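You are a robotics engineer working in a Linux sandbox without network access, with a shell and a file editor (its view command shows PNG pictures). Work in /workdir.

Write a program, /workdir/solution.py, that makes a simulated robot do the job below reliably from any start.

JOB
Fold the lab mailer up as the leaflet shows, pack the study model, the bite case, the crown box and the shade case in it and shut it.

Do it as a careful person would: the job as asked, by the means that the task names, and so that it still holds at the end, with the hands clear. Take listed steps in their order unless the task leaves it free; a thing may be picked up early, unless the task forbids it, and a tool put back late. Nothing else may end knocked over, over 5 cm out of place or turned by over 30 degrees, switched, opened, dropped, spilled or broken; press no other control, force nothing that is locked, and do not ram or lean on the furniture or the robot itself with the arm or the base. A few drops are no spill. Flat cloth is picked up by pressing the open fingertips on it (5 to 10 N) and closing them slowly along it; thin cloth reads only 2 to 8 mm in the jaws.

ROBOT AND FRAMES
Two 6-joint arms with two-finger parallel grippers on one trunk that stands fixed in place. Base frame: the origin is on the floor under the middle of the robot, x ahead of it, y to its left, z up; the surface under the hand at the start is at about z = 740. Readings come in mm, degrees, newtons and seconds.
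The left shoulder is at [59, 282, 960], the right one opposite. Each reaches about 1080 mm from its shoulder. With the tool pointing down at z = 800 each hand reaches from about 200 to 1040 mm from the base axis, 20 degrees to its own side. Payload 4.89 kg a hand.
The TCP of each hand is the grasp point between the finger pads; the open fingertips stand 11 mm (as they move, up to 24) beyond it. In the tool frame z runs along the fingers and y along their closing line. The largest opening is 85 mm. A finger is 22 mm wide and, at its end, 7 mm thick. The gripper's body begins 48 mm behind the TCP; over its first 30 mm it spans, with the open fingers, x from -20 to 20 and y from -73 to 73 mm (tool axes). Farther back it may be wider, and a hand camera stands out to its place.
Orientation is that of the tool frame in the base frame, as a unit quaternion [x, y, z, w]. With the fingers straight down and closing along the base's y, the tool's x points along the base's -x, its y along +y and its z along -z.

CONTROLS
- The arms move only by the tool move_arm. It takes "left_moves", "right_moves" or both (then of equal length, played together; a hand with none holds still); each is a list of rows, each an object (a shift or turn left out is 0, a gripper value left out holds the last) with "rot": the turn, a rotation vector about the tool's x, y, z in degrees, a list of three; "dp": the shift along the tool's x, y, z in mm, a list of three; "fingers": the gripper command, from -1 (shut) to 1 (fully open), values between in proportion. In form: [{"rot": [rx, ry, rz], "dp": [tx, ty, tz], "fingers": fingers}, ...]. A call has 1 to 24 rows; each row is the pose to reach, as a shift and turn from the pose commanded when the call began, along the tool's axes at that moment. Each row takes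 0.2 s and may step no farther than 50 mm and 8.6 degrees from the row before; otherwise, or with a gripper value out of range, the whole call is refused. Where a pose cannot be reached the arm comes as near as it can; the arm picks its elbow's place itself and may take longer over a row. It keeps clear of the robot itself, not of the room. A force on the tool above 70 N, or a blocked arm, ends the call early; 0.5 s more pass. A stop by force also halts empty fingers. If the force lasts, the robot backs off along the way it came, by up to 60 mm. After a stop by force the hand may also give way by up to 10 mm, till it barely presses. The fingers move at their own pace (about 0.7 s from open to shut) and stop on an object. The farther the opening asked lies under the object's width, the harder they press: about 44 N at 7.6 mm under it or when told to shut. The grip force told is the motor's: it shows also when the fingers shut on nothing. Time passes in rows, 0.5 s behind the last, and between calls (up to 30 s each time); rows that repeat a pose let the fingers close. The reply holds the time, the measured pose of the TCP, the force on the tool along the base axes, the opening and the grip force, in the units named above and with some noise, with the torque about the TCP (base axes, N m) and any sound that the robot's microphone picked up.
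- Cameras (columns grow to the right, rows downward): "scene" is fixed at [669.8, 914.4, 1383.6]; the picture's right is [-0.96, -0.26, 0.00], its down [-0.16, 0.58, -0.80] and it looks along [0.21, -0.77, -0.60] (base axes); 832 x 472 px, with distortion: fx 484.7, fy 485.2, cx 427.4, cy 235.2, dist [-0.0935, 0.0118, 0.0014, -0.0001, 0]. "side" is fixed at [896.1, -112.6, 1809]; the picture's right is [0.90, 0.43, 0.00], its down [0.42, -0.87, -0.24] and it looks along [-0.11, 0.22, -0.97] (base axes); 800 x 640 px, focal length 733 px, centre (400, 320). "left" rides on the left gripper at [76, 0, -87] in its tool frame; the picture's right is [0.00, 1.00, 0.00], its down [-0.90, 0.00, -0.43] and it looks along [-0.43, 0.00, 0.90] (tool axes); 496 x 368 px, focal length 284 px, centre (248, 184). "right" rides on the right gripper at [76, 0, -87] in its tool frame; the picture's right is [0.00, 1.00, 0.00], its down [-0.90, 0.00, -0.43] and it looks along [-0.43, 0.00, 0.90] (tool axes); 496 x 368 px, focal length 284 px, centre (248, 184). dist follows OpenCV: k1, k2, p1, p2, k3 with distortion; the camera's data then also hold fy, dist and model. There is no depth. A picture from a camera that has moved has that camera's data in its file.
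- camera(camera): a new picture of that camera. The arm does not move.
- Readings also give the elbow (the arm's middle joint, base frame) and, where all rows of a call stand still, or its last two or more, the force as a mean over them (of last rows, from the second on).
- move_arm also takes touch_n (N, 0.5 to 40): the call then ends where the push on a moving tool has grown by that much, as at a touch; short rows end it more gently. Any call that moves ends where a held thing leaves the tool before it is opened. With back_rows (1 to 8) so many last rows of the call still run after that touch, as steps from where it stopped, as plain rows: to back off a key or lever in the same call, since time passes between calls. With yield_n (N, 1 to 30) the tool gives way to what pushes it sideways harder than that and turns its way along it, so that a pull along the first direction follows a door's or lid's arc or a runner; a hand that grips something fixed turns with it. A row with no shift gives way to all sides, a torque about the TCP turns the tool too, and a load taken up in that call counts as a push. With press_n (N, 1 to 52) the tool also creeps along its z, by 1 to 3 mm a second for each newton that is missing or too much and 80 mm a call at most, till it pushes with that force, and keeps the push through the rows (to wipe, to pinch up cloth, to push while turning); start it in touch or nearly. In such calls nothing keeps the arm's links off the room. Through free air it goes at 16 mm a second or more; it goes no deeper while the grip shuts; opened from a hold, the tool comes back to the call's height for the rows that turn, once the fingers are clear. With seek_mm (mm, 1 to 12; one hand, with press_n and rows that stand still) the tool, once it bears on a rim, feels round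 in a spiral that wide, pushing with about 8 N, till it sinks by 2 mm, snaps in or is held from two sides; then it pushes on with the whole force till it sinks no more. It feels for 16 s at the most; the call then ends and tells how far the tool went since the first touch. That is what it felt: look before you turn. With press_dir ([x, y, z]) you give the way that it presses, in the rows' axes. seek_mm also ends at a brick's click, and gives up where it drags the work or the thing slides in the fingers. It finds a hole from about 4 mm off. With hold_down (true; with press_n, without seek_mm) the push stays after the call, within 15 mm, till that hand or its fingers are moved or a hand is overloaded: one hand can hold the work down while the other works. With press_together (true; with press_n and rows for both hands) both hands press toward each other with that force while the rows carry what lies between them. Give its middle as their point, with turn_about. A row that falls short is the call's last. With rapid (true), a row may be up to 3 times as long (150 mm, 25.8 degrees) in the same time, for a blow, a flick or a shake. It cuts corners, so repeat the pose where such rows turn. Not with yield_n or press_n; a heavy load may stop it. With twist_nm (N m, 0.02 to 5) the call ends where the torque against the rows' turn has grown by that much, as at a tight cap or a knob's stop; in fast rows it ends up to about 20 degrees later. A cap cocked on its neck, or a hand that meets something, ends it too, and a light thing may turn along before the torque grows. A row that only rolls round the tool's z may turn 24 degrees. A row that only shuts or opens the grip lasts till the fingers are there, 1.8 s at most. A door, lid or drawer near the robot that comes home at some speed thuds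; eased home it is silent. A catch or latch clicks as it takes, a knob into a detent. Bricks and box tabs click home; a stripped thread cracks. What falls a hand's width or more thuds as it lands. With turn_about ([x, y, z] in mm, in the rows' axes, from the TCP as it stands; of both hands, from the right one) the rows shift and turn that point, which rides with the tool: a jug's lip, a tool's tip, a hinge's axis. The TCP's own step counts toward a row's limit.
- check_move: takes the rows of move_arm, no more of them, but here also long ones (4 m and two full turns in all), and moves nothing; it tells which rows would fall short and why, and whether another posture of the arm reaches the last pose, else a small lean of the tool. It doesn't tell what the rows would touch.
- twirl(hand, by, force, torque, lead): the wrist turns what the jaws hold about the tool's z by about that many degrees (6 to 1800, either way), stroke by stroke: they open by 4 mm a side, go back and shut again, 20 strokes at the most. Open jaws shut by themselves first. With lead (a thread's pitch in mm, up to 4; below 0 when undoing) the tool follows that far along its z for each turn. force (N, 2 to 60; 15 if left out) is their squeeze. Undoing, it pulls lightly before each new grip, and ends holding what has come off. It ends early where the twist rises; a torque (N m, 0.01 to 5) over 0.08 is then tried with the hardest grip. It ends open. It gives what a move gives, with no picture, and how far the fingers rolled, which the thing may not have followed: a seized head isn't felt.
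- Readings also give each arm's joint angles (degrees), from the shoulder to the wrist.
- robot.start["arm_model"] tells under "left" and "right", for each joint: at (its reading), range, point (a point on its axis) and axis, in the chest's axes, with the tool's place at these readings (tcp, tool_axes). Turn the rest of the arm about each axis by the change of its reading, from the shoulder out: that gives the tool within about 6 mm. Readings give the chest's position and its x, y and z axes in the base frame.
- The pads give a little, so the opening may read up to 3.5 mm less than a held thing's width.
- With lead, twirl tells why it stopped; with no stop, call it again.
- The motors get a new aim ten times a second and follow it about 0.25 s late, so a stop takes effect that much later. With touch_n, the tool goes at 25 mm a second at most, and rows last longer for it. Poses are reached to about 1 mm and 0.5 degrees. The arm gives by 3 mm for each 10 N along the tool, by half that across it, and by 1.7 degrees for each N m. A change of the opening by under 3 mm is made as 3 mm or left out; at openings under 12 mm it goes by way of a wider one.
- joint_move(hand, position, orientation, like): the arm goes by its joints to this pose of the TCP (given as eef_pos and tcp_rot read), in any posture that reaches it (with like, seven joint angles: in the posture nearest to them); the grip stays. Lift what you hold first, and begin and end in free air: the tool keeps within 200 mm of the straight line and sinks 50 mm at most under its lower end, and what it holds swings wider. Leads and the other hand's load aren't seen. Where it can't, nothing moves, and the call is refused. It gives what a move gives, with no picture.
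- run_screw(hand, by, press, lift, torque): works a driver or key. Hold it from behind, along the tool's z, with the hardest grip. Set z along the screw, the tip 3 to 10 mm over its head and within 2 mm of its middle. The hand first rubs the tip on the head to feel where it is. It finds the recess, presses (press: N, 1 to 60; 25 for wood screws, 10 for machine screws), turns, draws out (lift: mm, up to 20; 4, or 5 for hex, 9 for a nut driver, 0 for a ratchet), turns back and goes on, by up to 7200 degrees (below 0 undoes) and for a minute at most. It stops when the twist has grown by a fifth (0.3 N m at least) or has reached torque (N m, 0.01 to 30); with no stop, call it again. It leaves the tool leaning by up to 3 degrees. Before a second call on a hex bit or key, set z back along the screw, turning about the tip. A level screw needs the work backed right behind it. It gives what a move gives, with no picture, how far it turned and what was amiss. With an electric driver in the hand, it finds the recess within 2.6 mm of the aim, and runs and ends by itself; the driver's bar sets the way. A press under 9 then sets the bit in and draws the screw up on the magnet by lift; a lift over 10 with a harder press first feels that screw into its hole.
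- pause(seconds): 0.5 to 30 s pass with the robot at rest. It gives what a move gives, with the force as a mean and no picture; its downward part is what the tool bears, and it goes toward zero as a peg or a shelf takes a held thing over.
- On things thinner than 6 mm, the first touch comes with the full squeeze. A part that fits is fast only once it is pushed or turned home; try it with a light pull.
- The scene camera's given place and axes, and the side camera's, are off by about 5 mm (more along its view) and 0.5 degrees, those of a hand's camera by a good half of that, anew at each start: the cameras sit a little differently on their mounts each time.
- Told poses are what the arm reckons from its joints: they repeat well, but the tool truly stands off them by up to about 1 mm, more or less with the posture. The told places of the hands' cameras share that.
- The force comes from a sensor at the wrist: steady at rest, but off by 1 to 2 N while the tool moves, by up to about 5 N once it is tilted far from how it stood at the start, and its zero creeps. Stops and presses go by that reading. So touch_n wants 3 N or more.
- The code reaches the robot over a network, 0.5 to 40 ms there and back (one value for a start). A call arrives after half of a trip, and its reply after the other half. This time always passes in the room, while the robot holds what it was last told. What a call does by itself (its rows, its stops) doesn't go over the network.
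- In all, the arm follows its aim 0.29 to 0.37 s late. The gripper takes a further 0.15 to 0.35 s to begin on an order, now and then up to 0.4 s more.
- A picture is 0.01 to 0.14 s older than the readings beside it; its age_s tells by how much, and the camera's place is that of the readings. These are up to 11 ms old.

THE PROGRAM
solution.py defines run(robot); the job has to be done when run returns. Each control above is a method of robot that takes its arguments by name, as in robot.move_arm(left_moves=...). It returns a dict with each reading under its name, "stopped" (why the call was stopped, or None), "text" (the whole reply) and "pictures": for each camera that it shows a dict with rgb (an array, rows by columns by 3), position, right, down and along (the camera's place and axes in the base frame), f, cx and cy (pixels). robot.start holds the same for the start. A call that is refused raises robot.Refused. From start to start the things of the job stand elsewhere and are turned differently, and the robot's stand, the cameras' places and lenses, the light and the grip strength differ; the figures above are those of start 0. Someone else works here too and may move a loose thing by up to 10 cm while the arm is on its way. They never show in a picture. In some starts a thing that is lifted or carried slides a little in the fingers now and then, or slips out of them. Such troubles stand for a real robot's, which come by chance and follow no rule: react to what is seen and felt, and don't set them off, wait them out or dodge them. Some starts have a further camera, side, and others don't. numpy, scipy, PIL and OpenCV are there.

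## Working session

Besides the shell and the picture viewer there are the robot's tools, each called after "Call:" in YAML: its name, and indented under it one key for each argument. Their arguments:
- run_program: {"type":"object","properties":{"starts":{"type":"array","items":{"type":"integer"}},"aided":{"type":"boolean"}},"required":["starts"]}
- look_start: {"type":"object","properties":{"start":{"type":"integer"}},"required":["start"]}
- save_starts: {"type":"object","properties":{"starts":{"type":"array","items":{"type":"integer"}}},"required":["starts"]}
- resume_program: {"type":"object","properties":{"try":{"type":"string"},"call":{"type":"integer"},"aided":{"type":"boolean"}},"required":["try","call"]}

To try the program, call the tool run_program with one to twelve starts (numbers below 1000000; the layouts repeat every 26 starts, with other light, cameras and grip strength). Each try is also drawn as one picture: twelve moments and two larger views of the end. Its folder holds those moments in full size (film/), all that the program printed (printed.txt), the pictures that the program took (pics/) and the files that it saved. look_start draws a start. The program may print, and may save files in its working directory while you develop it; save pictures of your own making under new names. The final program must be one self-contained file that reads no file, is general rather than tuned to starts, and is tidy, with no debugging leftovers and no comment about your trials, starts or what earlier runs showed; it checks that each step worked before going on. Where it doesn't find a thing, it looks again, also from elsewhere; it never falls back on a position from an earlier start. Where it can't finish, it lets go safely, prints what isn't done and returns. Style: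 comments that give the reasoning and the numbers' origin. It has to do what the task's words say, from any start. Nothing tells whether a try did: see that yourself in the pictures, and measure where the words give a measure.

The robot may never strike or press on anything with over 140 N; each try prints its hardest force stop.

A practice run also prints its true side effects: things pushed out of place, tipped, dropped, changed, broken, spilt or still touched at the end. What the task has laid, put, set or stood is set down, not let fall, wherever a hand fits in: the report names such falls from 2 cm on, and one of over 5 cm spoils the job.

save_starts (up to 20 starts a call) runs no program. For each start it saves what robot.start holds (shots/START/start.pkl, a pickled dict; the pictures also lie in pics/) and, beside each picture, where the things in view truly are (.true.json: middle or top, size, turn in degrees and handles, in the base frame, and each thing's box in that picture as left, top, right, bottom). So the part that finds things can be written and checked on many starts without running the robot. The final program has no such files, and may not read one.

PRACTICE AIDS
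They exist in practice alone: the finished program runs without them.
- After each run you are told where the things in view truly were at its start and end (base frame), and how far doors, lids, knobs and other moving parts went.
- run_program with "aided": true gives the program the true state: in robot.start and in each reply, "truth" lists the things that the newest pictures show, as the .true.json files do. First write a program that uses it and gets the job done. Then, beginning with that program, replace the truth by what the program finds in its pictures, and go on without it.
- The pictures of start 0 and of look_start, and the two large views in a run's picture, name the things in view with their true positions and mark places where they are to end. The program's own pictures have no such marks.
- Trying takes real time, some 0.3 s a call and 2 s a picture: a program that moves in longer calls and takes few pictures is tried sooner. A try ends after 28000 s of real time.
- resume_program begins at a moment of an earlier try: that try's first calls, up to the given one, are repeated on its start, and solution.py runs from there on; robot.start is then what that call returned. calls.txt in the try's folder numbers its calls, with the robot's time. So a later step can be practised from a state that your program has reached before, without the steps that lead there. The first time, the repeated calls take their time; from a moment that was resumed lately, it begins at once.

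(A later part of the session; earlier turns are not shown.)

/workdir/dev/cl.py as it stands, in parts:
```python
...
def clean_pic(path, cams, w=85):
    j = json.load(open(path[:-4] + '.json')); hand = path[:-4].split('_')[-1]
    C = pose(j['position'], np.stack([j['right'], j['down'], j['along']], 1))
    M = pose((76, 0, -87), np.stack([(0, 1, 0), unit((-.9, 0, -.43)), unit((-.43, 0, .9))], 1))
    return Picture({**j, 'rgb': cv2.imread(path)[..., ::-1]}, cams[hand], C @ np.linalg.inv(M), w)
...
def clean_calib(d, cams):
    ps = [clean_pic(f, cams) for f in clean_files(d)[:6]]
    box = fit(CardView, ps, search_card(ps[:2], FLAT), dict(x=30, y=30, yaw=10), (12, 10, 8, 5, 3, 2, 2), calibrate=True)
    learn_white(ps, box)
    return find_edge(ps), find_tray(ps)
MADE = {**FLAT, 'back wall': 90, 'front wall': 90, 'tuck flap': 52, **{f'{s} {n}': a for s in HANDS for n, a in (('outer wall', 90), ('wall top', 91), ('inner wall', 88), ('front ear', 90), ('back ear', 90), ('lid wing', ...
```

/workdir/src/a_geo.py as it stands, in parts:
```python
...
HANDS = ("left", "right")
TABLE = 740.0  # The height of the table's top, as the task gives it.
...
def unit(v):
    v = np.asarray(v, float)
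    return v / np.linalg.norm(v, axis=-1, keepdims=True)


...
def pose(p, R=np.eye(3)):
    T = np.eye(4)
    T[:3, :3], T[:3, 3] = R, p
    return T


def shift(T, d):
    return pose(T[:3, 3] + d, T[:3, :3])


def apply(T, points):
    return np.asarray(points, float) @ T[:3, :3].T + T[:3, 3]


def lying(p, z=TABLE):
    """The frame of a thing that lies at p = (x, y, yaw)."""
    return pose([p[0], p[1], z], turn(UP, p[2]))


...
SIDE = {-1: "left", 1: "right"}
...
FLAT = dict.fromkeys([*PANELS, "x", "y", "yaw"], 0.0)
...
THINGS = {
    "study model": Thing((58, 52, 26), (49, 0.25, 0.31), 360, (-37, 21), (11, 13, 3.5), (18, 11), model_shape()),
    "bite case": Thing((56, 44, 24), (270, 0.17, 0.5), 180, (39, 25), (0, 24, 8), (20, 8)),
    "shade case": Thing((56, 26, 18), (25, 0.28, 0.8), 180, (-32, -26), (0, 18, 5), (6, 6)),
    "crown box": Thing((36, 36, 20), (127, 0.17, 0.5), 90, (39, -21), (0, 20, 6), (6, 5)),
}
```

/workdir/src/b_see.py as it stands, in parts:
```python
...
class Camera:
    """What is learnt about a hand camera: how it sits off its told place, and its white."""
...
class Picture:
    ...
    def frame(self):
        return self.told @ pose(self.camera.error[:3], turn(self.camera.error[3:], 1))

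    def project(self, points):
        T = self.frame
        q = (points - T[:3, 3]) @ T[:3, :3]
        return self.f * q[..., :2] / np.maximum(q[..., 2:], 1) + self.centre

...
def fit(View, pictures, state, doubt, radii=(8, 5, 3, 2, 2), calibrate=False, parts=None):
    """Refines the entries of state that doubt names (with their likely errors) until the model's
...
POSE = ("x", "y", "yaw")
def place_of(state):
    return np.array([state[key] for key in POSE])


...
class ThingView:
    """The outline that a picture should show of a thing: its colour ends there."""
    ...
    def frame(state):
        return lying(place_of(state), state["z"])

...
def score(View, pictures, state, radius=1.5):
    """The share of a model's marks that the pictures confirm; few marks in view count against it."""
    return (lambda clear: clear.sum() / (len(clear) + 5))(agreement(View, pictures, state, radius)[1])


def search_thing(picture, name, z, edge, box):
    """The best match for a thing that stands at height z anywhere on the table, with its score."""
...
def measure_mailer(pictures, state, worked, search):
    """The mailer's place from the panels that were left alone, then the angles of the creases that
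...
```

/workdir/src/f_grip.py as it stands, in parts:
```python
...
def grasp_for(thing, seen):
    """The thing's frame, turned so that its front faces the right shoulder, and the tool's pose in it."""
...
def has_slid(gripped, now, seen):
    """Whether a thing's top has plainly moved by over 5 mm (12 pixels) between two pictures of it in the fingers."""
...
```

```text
Looking again: the study model may have been moved.
The mailer is folded, packed and shut.

start 168: the program ran to its end; ended at 752 s after 381 calls; force stops 0; side effects: none; picture: runs/055_start168/film.png
truly, at the start (base frame, mm): lab mailer middle [811.0, 243.0, 741.0], turned 32.0 degrees; study model middle [801.0, -205.0, 759.0], turned 27.0 degrees; lab mailer inside top [809.0, 246.0, 743.0], turned 32.0 degrees; bite case middle [879.0, -167.0, 758.0], turned 27.0 degrees; crown box middle [764.0, -135.0, 756.0], turned 27.0 degrees; shade case middle [844.0, -99.0, 755.0], turned 27.0 degrees; lab mailer left lid wing middle [627.0, 331.0, 741.0], turned to 0.0 degrees (shut 90.0, open 0.0); lab mailer left back ear middle [664.0, 252.0, 741.0], turned to 0.0 degrees (shut 90.0, open 0.0); lab mailer left inner wall middle [645.0, 138.0, 741.0], turned to 0.0 degrees (shut 90.0, open 0.0); lab mailer left wall top middle [673.0, 156.0, 741.0], turned to 0.0 degrees (shut 90.0, open 0.0); lab mailer left outer wall middle [702.0, 174.0, 741.0], turned to -0.0 degrees (shut 90.0, open 0.0); lab mailer lid middle [720.0, 389.0, 741.0], turned to -0.0 degrees (shut 90.0, open 0.0); lab mailer tuck flap middle [676.0, 458.0, 741.0], turned to -0.0 degrees (shut 90.0, open 0.0); lab mailer back wall middle [765.0, 317.0, 741.0], turned to -0.0 degrees (shut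 90.0, open 0.0); lab mailer left front ear middle [755.0, 107.0, 741.0], turned to -0.0 degrees (shut 90.0, open 0.0); lab mailer right lid wing middle [812.0, 448.0, 741.0], turned to 0.0 degrees (shut 90.0, open 0.0)
truly, at the end (base frame, mm): lab mailer middle [665.0, 174.0, 741.0], turned -90.0 degrees; study model middle [686.0, 211.0, 756.0], turned 93.0 degrees; lab mailer inside top [669.0, 174.0, 743.0], turned -90.0 degrees; bite case middle [690.0, 138.0, 755.0], turned 90.0 degrees; crown box middle [643.0, 136.0, 753.0], turned 1.0 degrees; shade case middle [638.0, 205.0, 752.0], turned 90.0 degrees; lab mailer right wall top middle [665.0, 79.0, 803.0], turned to 86.9 degrees (shut 90.0, open 0.0); lab mailer left wall top middle [664.0, 269.0, 803.0], turned to 84.7 degrees (shut 90.0, open 0.0); lab mailer right front ear middle [633.0, 79.0, 771.0], turned to 89.5 degrees (shut 90.0, open 0.0); lab mailer left front ear middle [632.0, 269.0, 771.0], turned to 89.5 degrees (shut 90.0, open 0.0); lab mailer right outer wall middle [665.0, 75.0, 772.0], turned to 89.6 degrees (shut 90.0, open 0.0); lab mailer left outer wall middle [664.0, 272.0, 772.0], turned to 89.6 degrees (shut 90.0, open 0.0); lab mailer right inner wall middle [665.0, 82.0, 773.0], turned to 92.4 degrees (shut 90.0, open 0.0); lab mailer right lid wing middle [666.0, 92.0, 779.0], turned to 103.3 degrees (shut 90.0, open 0.0); lab mailer left inner wall middle [664.0, 265.0, 773.0], turned to 94.6 degrees (shut 90.0, open 0.0); lab mailer left lid wing middle [665.0, 257.0, 778.0], turned to 99.8 degrees (shut 90.0, open 0.0)
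truly, parts that move: lab mailer left lid wing turns from 90 (shut) to 0 (open) degrees: 0 at the start, 0 to 172 on the way, 99.8 at the end; lab mailer left back ear turns from 90 (shut) to 0 (open) degrees: 0 at the start, -14.2 to 162.6 on the way, 89.5 at the end; lab mailer left inner wall turns from 90 (shut) to 0 (open) degrees: 0 at the start, 0 to 109.6 on the way, 94.6 at the end; lab mailer left wall top turns from 90 (shut) to 0 (open) degrees: 0 at the start, 0 to 95.4 on the way, 84.7 at the end; lab mailer left outer wall turns from 90 (shut) to 0 (open) degrees: -0 at the start, -0.5 to 91 on the way, 89.6 at the end; lab mailer lid turns from 90 (shut) to 0 (open) degrees: -0 at the start, -6.5 to 91 on the way, 91 at the end; lab mailer tuck flap turns from 90 (shut) to 0 (open) degrees: -0 at the start, -0 to 115.5 on the way, 88.5 at the end; lab mailer back wall turns from 90 (shut) to 0 (open) degrees: -0 at the start, -0.3 to 141.7 on the way, 91.1 at the end
The mailer is folded, packed and shut.
```

```bash
cd /workdir && cat dev/cl.py; cat dev/tr.sh; cat dev/dbg.py; cat dev/r5.py; ls dev; ls runs/055_start162/pics | wc -l; ls runs/055_start162/pics | tail -80 | tr '\n' ' '; head -3 runs/055_start162/calls.txt | cut -c1-300
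```

```text
import json, glob as _glob
def clean_pic(path, cams, w=85):
    j = json.load(open(path[:-4] + '.json')); hand = path[:-4].split('_')[-1]
    C = pose(j['position'], np.stack([j['right'], j['down'], j['along']], 1))
    M = pose((76, 0, -87), np.stack([(0, 1, 0), unit((-.9, 0, -.43)), unit((-.43, 0, .9))], 1))
    return Picture({**j, 'rgb': cv2.imread(path)[..., ::-1]}, cams[hand], C @ np.linalg.inv(M), w)
def clean_files(d): return [f for f in sorted(_glob.glob(f'/workdir/runs/{d}/pics/*.png')) if '/000_' not in f and f[-7:-4] in ('eft', 'ght')]
def clean_calib(d, cams):
    ps = [clean_pic(f, cams) for f in clean_files(d)[:6]]
    box = fit(CardView, ps, search_card(ps[:2], FLAT), dict(x=30, y=30, yaw=10), (12, 10, 8, 5, 3, 2, 2), calibrate=True)
    learn_white(ps, box)
    return find_edge(ps), find_tray(ps)
MADE = {**FLAT, 'back wall': 90, 'front wall': 90, 'tuck flap': 52, **{f'{s} {n}': a for s in HANDS for n, a in (('outer wall', 90), ('wall top', 91), ('inner wall', 88), ('front ear', 90), ('back ear', 90), ('lid wing', 101))}}
sed -E 's/(L|R)(BE|FE|IW|OW|WT)=[0-9]+ //g; s/ tcp.*//; s/(SC|CB|BC|SM)\[.*//' $(ls -d /workdir/runs/* | tail -1)/trace.txt | grep -v "'hardest" | grep -E "${1:-.}" | cut -c1-180


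# ---------------- development wrapper
import pickle, sys, traceback
np.set_printoptions(precision=1, suppress=True, linewidth=200)
TRUTH, LOG, NCALL, JOB, OUT, PICS = {}, [], [0], [], [], []
def _ab(n): return ''.join(w[0] for w in n.split()).upper() if ' ' in n else n
def tplace(n='lab mailer'):
    m = TRUTH.get(n)
    return None if m is None else np.array([*m['centre'][:2], m['yaw']], float)
def tline():
    if 'lab mailer' not in TRUTH: return ''
    return f"{tplace()} " + ' '.join(f"{_ab(n[11:])}={t['now']:.0f}" for n, t in sorted(TRUTH.items()) if abs(t.get('now', 0)) > 2.5)
class Spy:
    def __init__(s, robot): s.r = robot; s.Refused = robot.Refused; s.start = robot.start; s.take(robot.start); s.out = open('trace.txt', 'w'); OUT.append(s.out)
    def take(s, rep):
        t = rep.get('truth') or []
        for x in (t.get('things', t) if isinstance(t, dict) else t): TRUTH[x['name']] = x
    def __getattr__(s, name):
        def call(**k):
            NCALL[0] += 1; before = {n: tplace(n) for n in [*THINGS, 'lab mailer', 'yellow job tray']}
            rep = getattr(s.r, name)(**k); s.take(rep)
            f = sys._getframe(1)
            while f.f_code.co_name in ('play', 'go', 'feel', 'press', 'wait', 'picture', 'look', 'spy_picture'): f = f.f_back
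            extra = [l[:160] for l in rep.get('text', '').split('\n') if l and not re.match(r'(time|left|right|chest|stop|truth|taken)', l) or 'out of reach' in l]
            if rep.get('stopped') and 'as much as' not in rep['stopped']: extra.append(rep['stopped'][:130])
            if extra: note(f'* [{NCALL[0]}] {f.f_code.co_name}:{f.f_lineno}', extra)
            if 'left_force' in rep:
                print(f"[{NCALL[0]}] t={rep['time']:.0f} {f.f_code.co_name}:{f.f_lineno}", 'touch' if rep.get('stopped') else '', tline(), '| F', np.array(rep['left_force']), np.array(rep['right_force']), 'w', rep['left_grip_width'], rep['right_grip_width'], rep['right_grasp_force'],
                      *[f"{_ab(n)}{np.array(TRUTH[n]['centre'])}/{TRUTH[n].get('tilt')}" for n in THINGS if before[n] is not None and abs(before[n] - tplace(n)).max() > .9], 'tcp', np.array(rep['right_eef_pos']), file=s.out, flush=True)
            s.t = rep.get('time', 0)
            return rep
        return call
def spy_picture(self, hand):
    shot = self.robot.camera(camera=hand)["pictures"][hand]; f = sys._getframe(1)
    while f.f_code.co_name in ('look', '<listcomp>'): f = f.f_back
    LOG.append(dict(tag=f.f_code.co_name, name=f.f_locals.get('name') or (f.f_locals.get('seen') or {}).get('name'), worked=list(f.f_locals.get('worked', ())), n=NCALL[0], hand=hand, shot={**shot, 'rgb': cv2.imencode('.png', shot['rgb'])[1]}, tool=self.measured(hand), w=self.width(hand), truth=dict(TRUTH), box=dict(JOB[0].box)))
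    PICS[:] = PICS[-1:] + [Picture(shot, self.cameras[hand], self.measured(hand), self.width(hand))]
    return PICS[-1]
Rig.picture = spy_picture
_init, _survey, _find, _run, _study, _confirm, _slid = Job.__init__, Job.survey, Job.find, run, Job.study_table, Job.confirm, has_slid
def note(*a): print(*a, file=OUT[0], flush=True)
def init(s, robot): _init(s, robot); JOB.append(s)
def survey(s, worked=(), hand='left', perhaps=None):
    n = len(LOG); _survey(s, worked, hand, perhaps); p = PICS[-1]; t = tplace()
    note(f"* [{NCALL[0]}] survey x{len(LOG) - n} q={score(CardView, [p], s.box):.2f}", place_of(s.box), 'err', '' if t is None else wrap(place_of(s.box) - t),
          ' '.join(f"{_ab(k)}={s.box[k]:.0f}/{TRUTH.get('lab mailer ' + k, {}).get('now', -1):.0f}" for k in worked))
    return p
def find(s, name, first):
    n = len(LOG); seen = _find(s, name, first); t = tplace(name)
    note(f"* [{NCALL[0]}] find x{len(LOG) - n} {name}", place_of(seen), seen['z'], 'box', apply(np.linalg.inv(lying(place_of(s.box))), (seen['x'], seen['y'], TABLE))[:2], 'err', '' if t is None else wrap(place_of(seen) - t, THINGS[name].period))
    return seen
def study(s):
    _study(s); note('* table', place_of(s.box), tplace(), 'edge', s.edge, 'tray', s.tray, *[c.error for c in s.rig.cameras.values()])
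def confirm(s, seen=None):
    try: _confirm(s, seen)
    finally: note(f"* [{NCALL[0]}] confirm {sys._getframe(1).f_code.co_name} q={score(ThingView, PICS[-1:], seen, 4) if seen else score(CardView, PICS[-2:], s.box, 4):.2f}")
Job.__init__, Job.survey, Job.find, Job.study_table, Job.confirm = init, survey, find, study, confirm
def run(robot):
    try: _run(Spy(robot))
    except Exception: traceback.print_exc(file=sys.stdout)
    finally:
        j = JOB[0]; note('* end', tline())
        pickle.dump(dict(log=LOG, cams={h: (c.error, c.white) for h, c in j.rig.cameras.items()}, edge=j.edge, tray=j.tray), open('log.pkl', 'wb'))

def run(robot):
    job = Job(Spy(robot)); rig = job.rig
    rig.frame = lying(np.array([668, 174, -89]) + OFF)
    shut_lid(rig, lambda: None, MADE)
    note('* end', tline())
cl.py
crutch.py
dbg.py
e1.py
e2.py
e3.py
e4.py
e5.py
e6.py
e7.py
e8.py
e9.py
f1.py
f1_ok.py
f2.py
f2_ok.py
f3.py
final_048.txt
final_054.txt
flt.sh
h.py
kin.py
lib.py
lm.py
mv.py
o2.py
o3.py
ortho.py
p1.py
p2.py
r1.py
r2.py
r3.py
r4.py
r5.py
replica.py
sub.py
sum.sh
t0.py
t1.py
t2.py
t3.py
t4.py
t5.py
t6.py
t7.py
t8.py
t9.py
tp.py
tr.sh
v1.py
v2.py
v3.py
v4.py
v5.py
v6.py
v7.py
v8.py
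vl.py
vt.py
x1.py
x2.py
x3.py
x4.py
x5.py
x6.py
x7.py
162
242_right.json 242_right.png 252_left.json 252_left.png 256_right.json 256_right.png 258_right.json 258_right.png 262_right.json 262_right.png 266_right.json 266_right.png 270_right.json 270_right.png 283_right.json 283_right.png 286_right.json 286_right.png 289_right.json 289_right.png 293_right.json 293_right.png 297_right.json 297_right.png 300_right.json 300_right.png 314_right.json 314_right.png 317_right.json 317_right.png 319_right.json 319_right.png 324_right.json 324_right.png 328_right.json 328_right.png 331_right.json 331_right.png 345_right.json 345_right.png 348_right.json 348_right.png 350_right.json 350_right.png 354_right.json 354_right.png 358_right.json 358_right.png 361_right.json 361_right.png 375_right.json 375_right.png 378_right.json 378_right.png 380_right.json 380_right.png 384_right.json 384_right.png 389_right.json 389_right.png 392_right.json 392_right.png 405_right.json 405_right.png 408_right.json 408_right.png 410_right.json 410_right.png 415_right.json 415_right.png 419_right.json 419_right.png 422_right.json 422_right.png 436_right.json 436_right.png 439_right.json 439_right.png 441_right.json 441_right.png 1 1.9 s move_arm
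2 3.6 s move_arm
3 3.6 s camera
```

```bash
cd /workdir
cat > dev/sheet.py <<'E'
import sys, cv2, numpy as np, glob
d, out = sys.argv[1], sys.argv[2]
ims = []
for n in sys.argv[3:]:
    f = glob.glob(f'/workdir/runs/{d}/pics/{int(n):03d}_*.png')[0]
    im = cv2.imread(f); cv2.putText(im, f.split('/')[-1][:-4], (4, 16), 0, .55, (0, 0, 255), 2); ims.append(im)
while len(ims) % 3: ims.append(ims[0] * 0)
cv2.imwrite(out, np.vstack([np.hstack(ims[i:i + 3]) for i in range(0, len(ims), 3)]))
E
ls runs/055_start162/pics | grep png | tr '\n' ' '; echo; ls runs/055_start158/pics | grep png | tail -32| tr '\n' ' '; echo;  ls runs/055_start159/pics | grep png | tail -32| tr '\n' ' '; sed -n 195,262p runs/055_start162/calls.txt | tr '\n' ';'
```

```text
000_left.png 000_right.png 000_scene.png 000_side.png 003_left.png 004_right.png 007_left.png 009_left.png 013_right.png 016_right.png 020_left.png 021_right.png 036_left.png 040_left.png 041_right.png 054_left.png 057_left.png 058_right.png 070_left.png 073_left.png 074_right.png 094_left.png 098_left.png 099_right.png 115_left.png 118_left.png 119_right.png 130_left.png 134_left.png 135_right.png 153_left.png 156_left.png 157_right.png 174_left.png 178_left.png 179_right.png 210_left.png 213_left.png 214_right.png 237_left.png 241_left.png 242_right.png 252_left.png 256_right.png 258_right.png 262_right.png 266_right.png 270_right.png 283_right.png 286_right.png 289_right.png 293_right.png 297_right.png 300_right.png 314_right.png 317_right.png 319_right.png 324_right.png 328_right.png 331_right.png 345_right.png 348_right.png 350_right.png 354_right.png 358_right.png 361_right.png 375_right.png 378_right.png 380_right.png 384_right.png 389_right.png 392_right.png 405_right.png 408_right.png 410_right.png 415_right.png 419_right.png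 422_right.png 436_right.png 439_right.png 441_right.png 
344_left.png 345_right.png 355_left.png 358_right.png 361_right.png 363_right.png 365_right.png 367_right.png 369_right.png 371_right.png 373_right.png 375_right.png 377_right.png 379_right.png 381_right.png 383_right.png 386_right.png 388_right.png 390_right.png 392_right.png 394_right.png 396_right.png 398_right.png 400_right.png 403_right.png 405_right.png 407_right.png 409_right.png 411_right.png 413_right.png 415_right.png 417_right.png 
195_left.png 199_left.png 200_right.png 224_left.png 227_left.png 228_right.png 239_left.png 242_right.png 244_right.png 249_right.png 253_right.png 260_right.png 263_right.png 265_right.png 270_right.png 275_right.png 278_right.png 280_right.png 291_right.png 294_right.png 296_right.png 300_right.png 306_right.png 309_right.png 311_right.png 321_right.png 324_right.png 327_right.png 331_right.png 336_right.png 339_right.png 341_right.png 195 436.1 s move_arm;196 438.0 s move_arm;197 440.0 s move_arm;198 442.2 s move_arm;199 444.6 s move_arm;200 444.6 s camera;201 449.8 s move_arm;202 453.3 s move_arm;203 453.3 s camera;204 453.3 s camera;205 454.4 s move_arm;206 456.1 s move_arm;207 458.0 s move_arm;208 460.9 s move_arm;209 463.2 s move_arm;210 464.6 s move_arm;211 465.7 s move_arm;212 468.8 s move_arm;213 471.3 s move_arm;214 471.3 s camera;215 473.5 s move_arm;216 475.8 s move_arm;217 475.8 s camera;218 478.9 s move_arm;219 478.9 s camera;220 480.2 s move_arm;221 482.7 s move_arm;222 486.8 s move_arm;223 486.8 s camera;224 487.7 s move_arm;225 489.6 s move_arm;226 491.9 s move_arm;227 491.9 s camera;228 493.2 s move_arm;229 498.5 s move_arm;230 498.5 s camera;231 501.0 s move_arm;232 504.3 s move_arm;233 505.2 s move_arm;234 506.6 s move_arm;235 508.7 s move_arm;236 510.0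 s move_arm;237 511.5 s move_arm;238 512.5 s move_arm;239 513.8 s move_arm;240 514.9 s move_arm;241 518.2 s move_arm;242 520.3 s move_arm;243 520.3 s camera;244 522.4 s move_arm;245 524.6 s move_arm;246 524.6 s camera;247 527.8 s move_arm;248 527.8 s camera;249 529.1 s move_arm;250 531.6 s move_arm;251 535.7 s move_arm;252 535.7 s camera;253 536.6 s move_arm;254 538.5 s move_arm;255 541.0 s move_arm;256 541.0 s camera;257 542.3 s move_arm;258 547.6 s move_arm;259 547.6 s camera;260 550.1 s move_arm;261 553.4 s move_arm;262 554.3 s move_arm;
```

```bash
cd /workdir && python dev/sheet.py 055_start162 /tmp/s162.png 237 252 256 266 270 283; python dev/sheet.py 055_start158 /tmp/s158.png 358 361 363 365 367 369; python dev/sheet.py 055_start159 /tmp/s159.png 244 253 263 265 270 341; ls runs/055_start158/pics | grep png | tail -42| head -12 | tr '\n' ' '
```

```text
299_right.png 302_right.png 313_right.png 317_right.png 320_right.png 322_right.png 326_right.png 330_right.png 338_right.png 341_right.png 344_left.png 345_right.png 
```

View /tmp/s162.png

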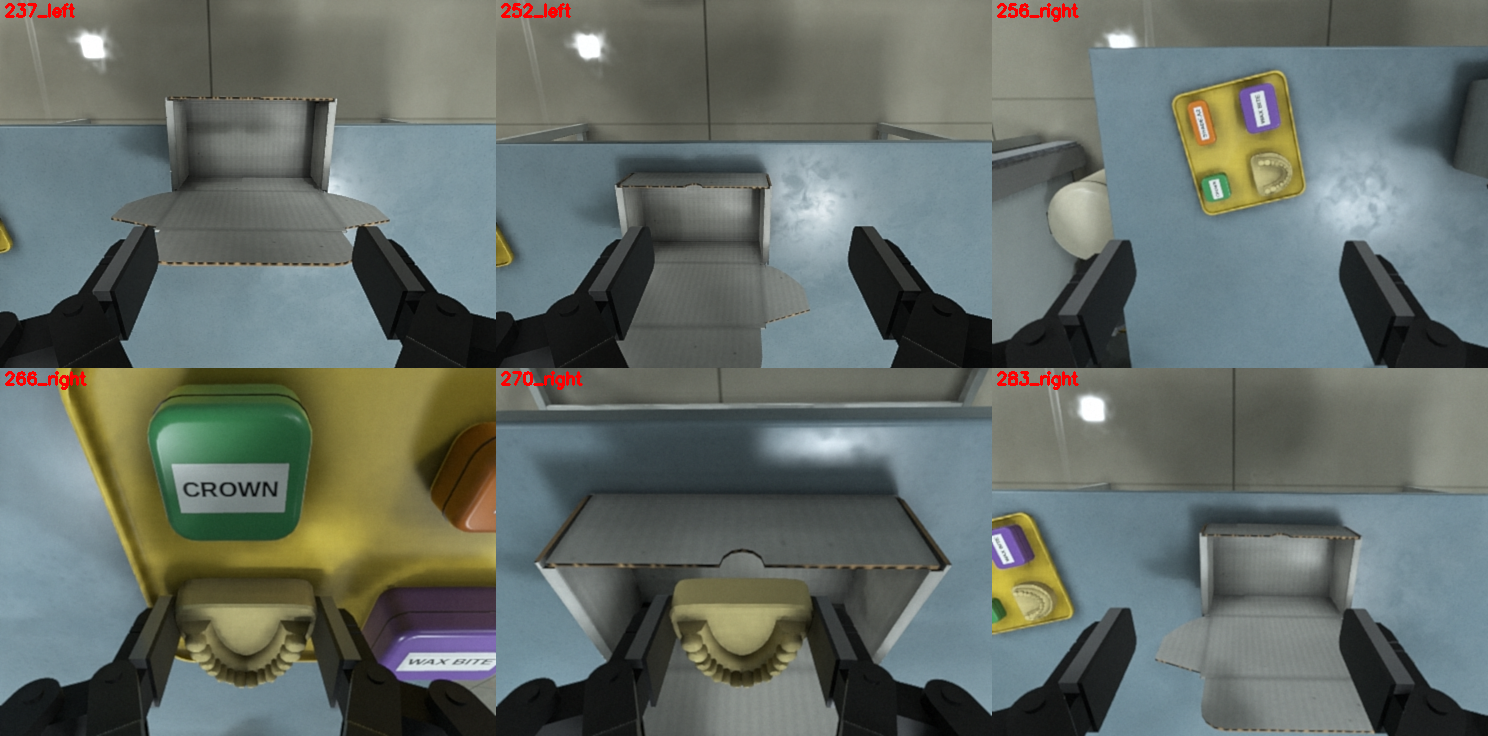

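```bash
cd /workdir && cat > /tmp/a.py <<'E'
exec(open('/workdir/dev/final_054.txt').read()); exec(open('/workdir/dev/cl.py').read())
np.set_printoptions(precision=2, suppress=True)
d='055_start162'; cams={h:Camera() for h in HANDS}
print(clean_calib(d,cams), [c.error for c in cams.values()])
P=lambda n,w=85: clean_pic(_glob.glob(f'/workdir/runs/{d}/pics/{n:03d}_*.png')[0],cams,w)
OPEN={**MADE,'tuck flap':0,'left lid wing':0,'right lid wing':0}
st={**OPEN,'x':645,'y':260,'yaw':-90}
st=measure_mailer([P(237)],st,{},False); print(place_of(st),score(CardView,[P(237)],st))
for n in (252,283,314,345):
  for search in (False,True):
    s2=measure_mailer([P(n)],st,{},search); print(n,search,place_of(s2),score(CardView,[P(n)],s2),{k:round(v,1) for k,v in s2.items() if k in('lid','back wall','front wall')}, P(n).frame[:3,3])
    if score(CardView,[P(n)],s2)>.67: st=s2;break
  for m in (270,300): print('   ',m,score(CardView,[P(m,56)],st,5))
T={**OPEN,'x':722,'y':192,'yaw':-91}
for m in (270,300,331): print(m,score(CardView,[P(m,56)],T,5), place_of(fit(CardView,[P(m,56)],T,dict(x=10,y=10),(12,8,5))))
E
python /tmp/a.py
```

```text
(np.float64(620.0), array([ 746.91, -204.43,   13.35,   85.36,   75.63])) [array([-3.15,  1.88, -1.04,  0.17, -0.06,  0.13]), array([ 1.11, -2.6 ,  4.41,  0.04,  0.05, -0.19])]
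[640.22 261.24 -90.67] 0.8122532
252 False [643.68 263.45 -90.05] 0.14925928 {'front wall': np.float64(89.6), 'back wall': np.float64(89.9), 'lid': np.float64(-0.1)} [ 552.37  258.55 1146.37]
252 True [722.9  192.5  -90.76] 0.8412464 {'front wall': np.float64(89.4), 'back wall': np.float64(89.8), 'lid': np.float64(-0.3)} [ 552.37  258.55 1146.37]
    270 0.93949735
    300 0.934143
283 False [722.76 192.54 -90.79] 0.90201163 {'front wall': np.float64(89.3), 'back wall': np.float64(89.6), 'lid': np.float64(-0.8)} [ 578.66  141.11 1140.11]
    270 0.93965405
    300 0.9361417
314 False [722.81 192.97 -90.66] 0.8976018 {'front wall': np.float64(89.4), 'back wall': np.float64(89.7), 'lid': np.float64(-0.9)} [ 577.76  142.7  1139.31]
    270 0.9327625
    300 0.93345803
345 False [722.43 192.74 -90.69] 0.88742036 {'front wall': np.float64(89.5), 'back wall': np.float64(89.7), 'lid': np.float64(-0.8)} [ 578.93  143.19 1139.11]
    270 0.9355121
    300 0.93857706
270 0.94894385 [722.7  192.91 -91.  ]
300 0.9491168 [722.89 192.73 -91.  ]
331 0.9503745 [723.01 192.63 -91.  ]
```

```bash
cd /workdir && cat >> /tmp/a.py <<'E'
print('----')
q,seen=search_thing(P(258),'study model',TABLE+6,620,T); print(q,place_of(seen))
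for a,b in ((266,270),(297,300),(328,331)):
    gripped,now=P(a,56),P(b,56)
    before, after = (np.tanh(8 * (p.raw / (cv2.GaussianBlur(p.raw, (0, 0), 3) + 5) - 1)) for p in (gripped, now))
    shape = THINGS[seen["name"]].shape
    top = apply(ThingView.frame(seen), shape[shape[:, 2] > 10] * (0.7, 0.7, 1))
    x, y, w, h = cv2.boundingRect(gripped.project(top).astype("f4"))
    match = cv2.matchTemplate(after[y - 30:y + h + 30, x - 6:x + w + 6], before[y:y + h, x:x + w], cv2.TM_CCOEFF_NORMED)
    print((x,y,w,h),match.max(), match.max(1).argmax()-30, match.max(1)[::3], has_slid(gripped,now,seen))
E
python /tmp/a.py | sed -n '/----/,$p'
```

```text
----
0.9230769 [ 780.37 -162.61  192.93]
(195, 244, 99, 64) 0.7572773 0 [-0.    0.04  0.06  0.05  0.06  0.06  0.03  0.01 -0.02  0.18  0.76  0.23
  0.09  0.04 -0.03  0.02  0.09  0.07  0.11  0.11 -0.02] False
(198, 243, 98, 65) 0.7753753 0 [ 0.01  0.08  0.08  0.03  0.06  0.04  0.02  0.01 -0.03  0.17  0.78  0.23
  0.07  0.02 -0.02  0.01  0.08  0.07  0.09  0.1  -0.01] False
(195, 241, 100, 65) 0.79517096 0 [-0.02  0.06  0.07  0.04  0.09  0.07  0.01 -0.03 -0.04  0.17  0.8   0.23
  0.07  0.03 -0.03  0.01  0.07  0.06  0.12  0.1  -0.02] False
```

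```bash
cd /workdir && cat > /tmp/b.py <<'E'
exec(open('/workdir/dev/final_054.txt').read()); exec(open('/workdir/dev/cl.py').read())
np.set_printoptions(precision=2, suppress=True, linewidth=200)
d='055_start162'; cams={h:Camera() for h in HANDS}
clean_calib(d,cams)
P=lambda n,w=85: clean_pic(_glob.glob(f'/workdir/runs/{d}/pics/{n:03d}_*.png')[0],cams,w)
M = pose((76, 0, -87), np.stack([(0, 1, 0), unit((-.9, 0, -.43)), unit((-.43, 0, .9))], 1))
for n in (242,270,300,331,422):
    T=P(n).told@np.linalg.inv(M); print(n,T[:3,3],T[:3,1],T[:3,2])
st={**FLAT,'x':655,'y':260,'yaw':-90}
def sv(n,upd,least):
    global st
    st={**st,**upd}
    for search in (False,True):
        s2=measure_mailer([P(n)],st,least,search); q=score(CardView,[P(n)],s2)
        if q>.67: st=s2;break
    print(n,search,round(q,2),place_of(st),' '.join(f"{''.join(w[0] for w in k.split())}={v:.0f}" for k,v in st.items() if k not in POSE))
sv(94,{},{})
sv(115,{'back wall':83},{'back wall':76})
sv(130,{'front wall':84},{'back wall':76,'front wall':76})
E
python /tmp/b.py; python dev/sheet.py 055_start162 /tmp/s162.png 94 115 130 153 174 210
```

```text
242 [585.4  216.13 870.67] [-0.88  0.02  0.47] [-0.47  0.   -0.88]
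270 [664.91 193.21 843.01] [ 0.01  1.   -0.01] [ 0.31 -0.01 -0.95]
300 [665.15 192.6  843.29] [ 0.01  1.   -0.  ] [ 0.31 -0.01 -0.95]
331 [665.81 193.63 845.85] [0.01 1.   0.  ] [ 0.31  0.   -0.95]
422 [666.01 192.34 843.25] [ 0.01  1.   -0.  ] [ 0.31 -0.   -0.95]
94 True 0.56 [655 260 -90] b=0 fw=0 bw=0 l=0 tf=0 lfe=0 lbe=0 llw=0 low=0 lwt=0 liw=0 rfe=0 rbe=0 rlw=0 row=0 rwt=0 riw=0
115 True 0.65 [655 260 -90] b=0 fw=0 bw=83 l=0 tf=0 lfe=0 lbe=0 llw=0 low=0 lwt=0 liw=0 rfe=0 rbe=0 rlw=0 row=0 rwt=0 riw=0
130 True 0.97 [637.86 259.64 -90.09] b=0 fw=82 bw=81 l=1 tf=0 lfe=0 lbe=0 llw=0 low=0 lwt=0 liw=0 rfe=0 rbe=0 rlw=0 row=0 rwt=0 riw=0
```

View /tmp/s162.png

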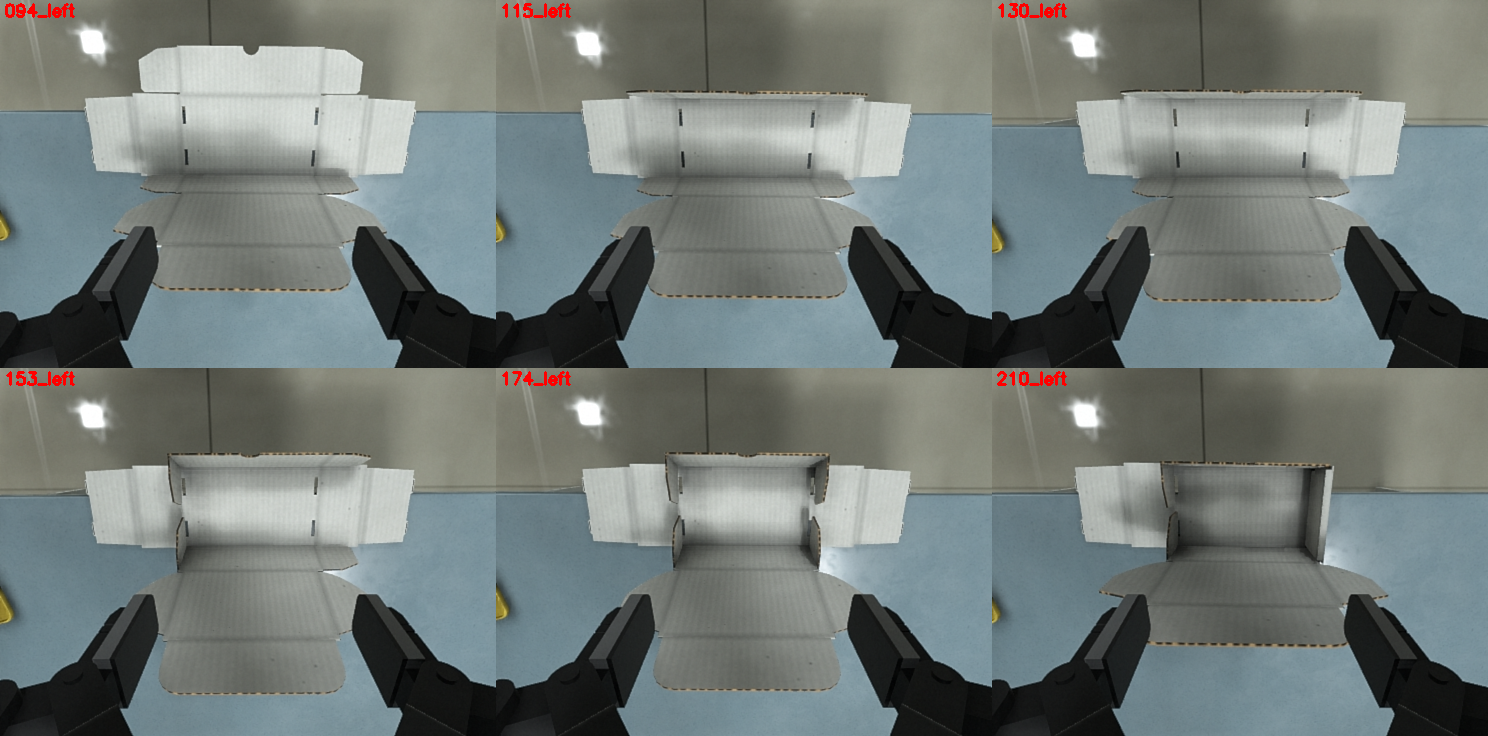

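```bash
cd /workdir && cat > /tmp/b.py <<'E'
exec(open('/workdir/dev/final_054.txt').read()); exec(open('/workdir/dev/cl.py').read())
np.set_printoptions(precision=2, suppress=True, linewidth=200)
d='055_start162'; cams={h:Camera() for h in HANDS}
clean_calib(d,cams)
P=lambda n,w=85: clean_pic(_glob.glob(f'/workdir/runs/{d}/pics/{n:03d}_*.png')[0],cams,w)
M = pose((76, 0, -87), np.stack([(0, 1, 0), unit((-.9, 0, -.43)), unit((-.43, 0, .9))], 1))
st={**FLAT,'x':655,'y':260,'yaw':-90}
def sv(n,upd,least):
    global st
    st={**st,**upd}
    for search in (False,True):
        s2=measure_mailer([P(n)],st,least,search); q=score(CardView,[P(n)],s2)
        if q>.67: st=s2;break
    print(n,search,round(q,2),place_of(st),' '.join(f"{''.join(w[0] for w in k.split())}={v:.0f}" for k,v in st.items() if k not in POSE))
sv(94,{'back wall':83},{'back wall':76})
sv(115,{'front wall':84},{'back wall':76,'front wall':76})
sv(130,{'x':637},{})
for s,n in ((1,153),(-1,174)):
    ears = [f"{SIDE[s]} {wall} ear" for wall in ("back", "front")]
    sv(n,dict.fromkeys(ears, 92), {"back wall": 60, "front wall": 60, **dict.fromkeys(ears, 85)})
for side,n in (('left',210),('right',237)):
    sv(n,{"back wall": 89.5, "front wall": 89.5, f"{side} back ear": 90, f"{side} front ear": 90,f"{side} outer wall": 90, f"{side} wall top": 91, f"{side} inner wall": 88},{"back wall": 80, "front wall": 80})
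sv(252,{},{})
q,seen=search_thing(P(258),'study model',TABLE+6,620,st)
src,grasp=grasp_for(THINGS['study model'],seen)
print((lying(place_of(st))@shift(grasp,[0,-15,81]))[:3,3], score(CardView,[P(270,56)],st,5))
sv(283,{},{})
print(score(CardView,[P(300,56)],st,5))
for n in (266,270,283): print(n,(P(n).told@np.linalg.inv(M))[:3,3])
print((src@grasp)[:3,3])
print(open('/workdir/runs/055_start162/pics/270_right.json').read())
E
python /tmp/b.py
```

```text
94 False 0.98 [655.34 260.37 -90.39] b=0 fw=0 bw=83 l=1 tf=0 lfe=0 lbe=0 llw=0 low=0 lwt=0 liw=0 rfe=0 rbe=0 rlw=0 row=0 rwt=0 riw=0
115 False 0.97 [656.15 260.37 -90.43] b=0 fw=83 bw=82 l=1 tf=0 lfe=0 lbe=0 llw=0 low=0 lwt=0 liw=0 rfe=0 rbe=0 rlw=0 row=0 rwt=0 riw=0
130 False 0.97 [637.81 259.65 -90.09] b=0 fw=82 bw=81 l=0 tf=0 lfe=0 lbe=0 llw=0 low=0 lwt=0 liw=0 rfe=0 rbe=0 rlw=0 row=0 rwt=0 riw=0
153 False 0.97 [638.41 259.6  -90.12] b=0 fw=76 bw=73 l=0 tf=0 lfe=0 lbe=0 llw=0 low=0 lwt=0 liw=0 rfe=91 rbe=94 rlw=0 row=0 rwt=0 riw=0
174 False 0.95 [638.63 259.88 -90.15] b=0 fw=76 bw=74 l=0 tf=0 lfe=92 lbe=95 llw=0 low=0 lwt=0 liw=0 rfe=91 rbe=94 rlw=0 row=0 rwt=0 riw=0
210 False 0.93 [639.71 261.02 -90.94] b=0 fw=87 bw=88 l=1 tf=0 lfe=90 lbe=90 llw=0 low=90 lwt=91 liw=88 rfe=91 rbe=94 rlw=0 row=0 rwt=0 riw=0
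237 True 0.69 [611.86 261.25 -90.74] b=0 fw=117 bw=82 l=1 tf=0 lfe=90 lbe=90 llw=0 low=89 lwt=91 liw=88 rfe=90 rbe=90 rlw=0 row=90 rwt=91 riw=88
252 True 0.64 [611.86 261.25 -90.74] b=0 fw=117 bw=82 l=1 tf=0 lfe=90 lbe=90 llw=0 low=89 lwt=91 liw=88 rfe=90 rbe=90 rlw=0 row=90 rwt=91 riw=88
[580.85 261.65 846.36] 0.029124843
283 True 0.71 [696.48 192.53 -90.58] b=0 fw=116 bw=82 l=0 tf=0 lfe=90 lbe=90 llw=0 low=89 lwt=91 liw=88 rfe=90 rbe=90 rlw=0 row=90 rwt=91 riw=88
0.2920836
266 [ 784.31 -178.74  769.92]
270 [664.91 193.21 843.01]
283 [ 643.31  140.56 1048.61]
[ 783.95 -178.21  771.36]
{"position": [565.9, 194.8, 902.5], "right": [0.0126, 0.9999, -0.0058], "down": [0.7265, -0.0051, 0.6871], "along": [0.687, -0.0129, -0.7265], "f": 283.8, "cx": 248.0, "cy": 184.0, "age_s": 0.039}
```

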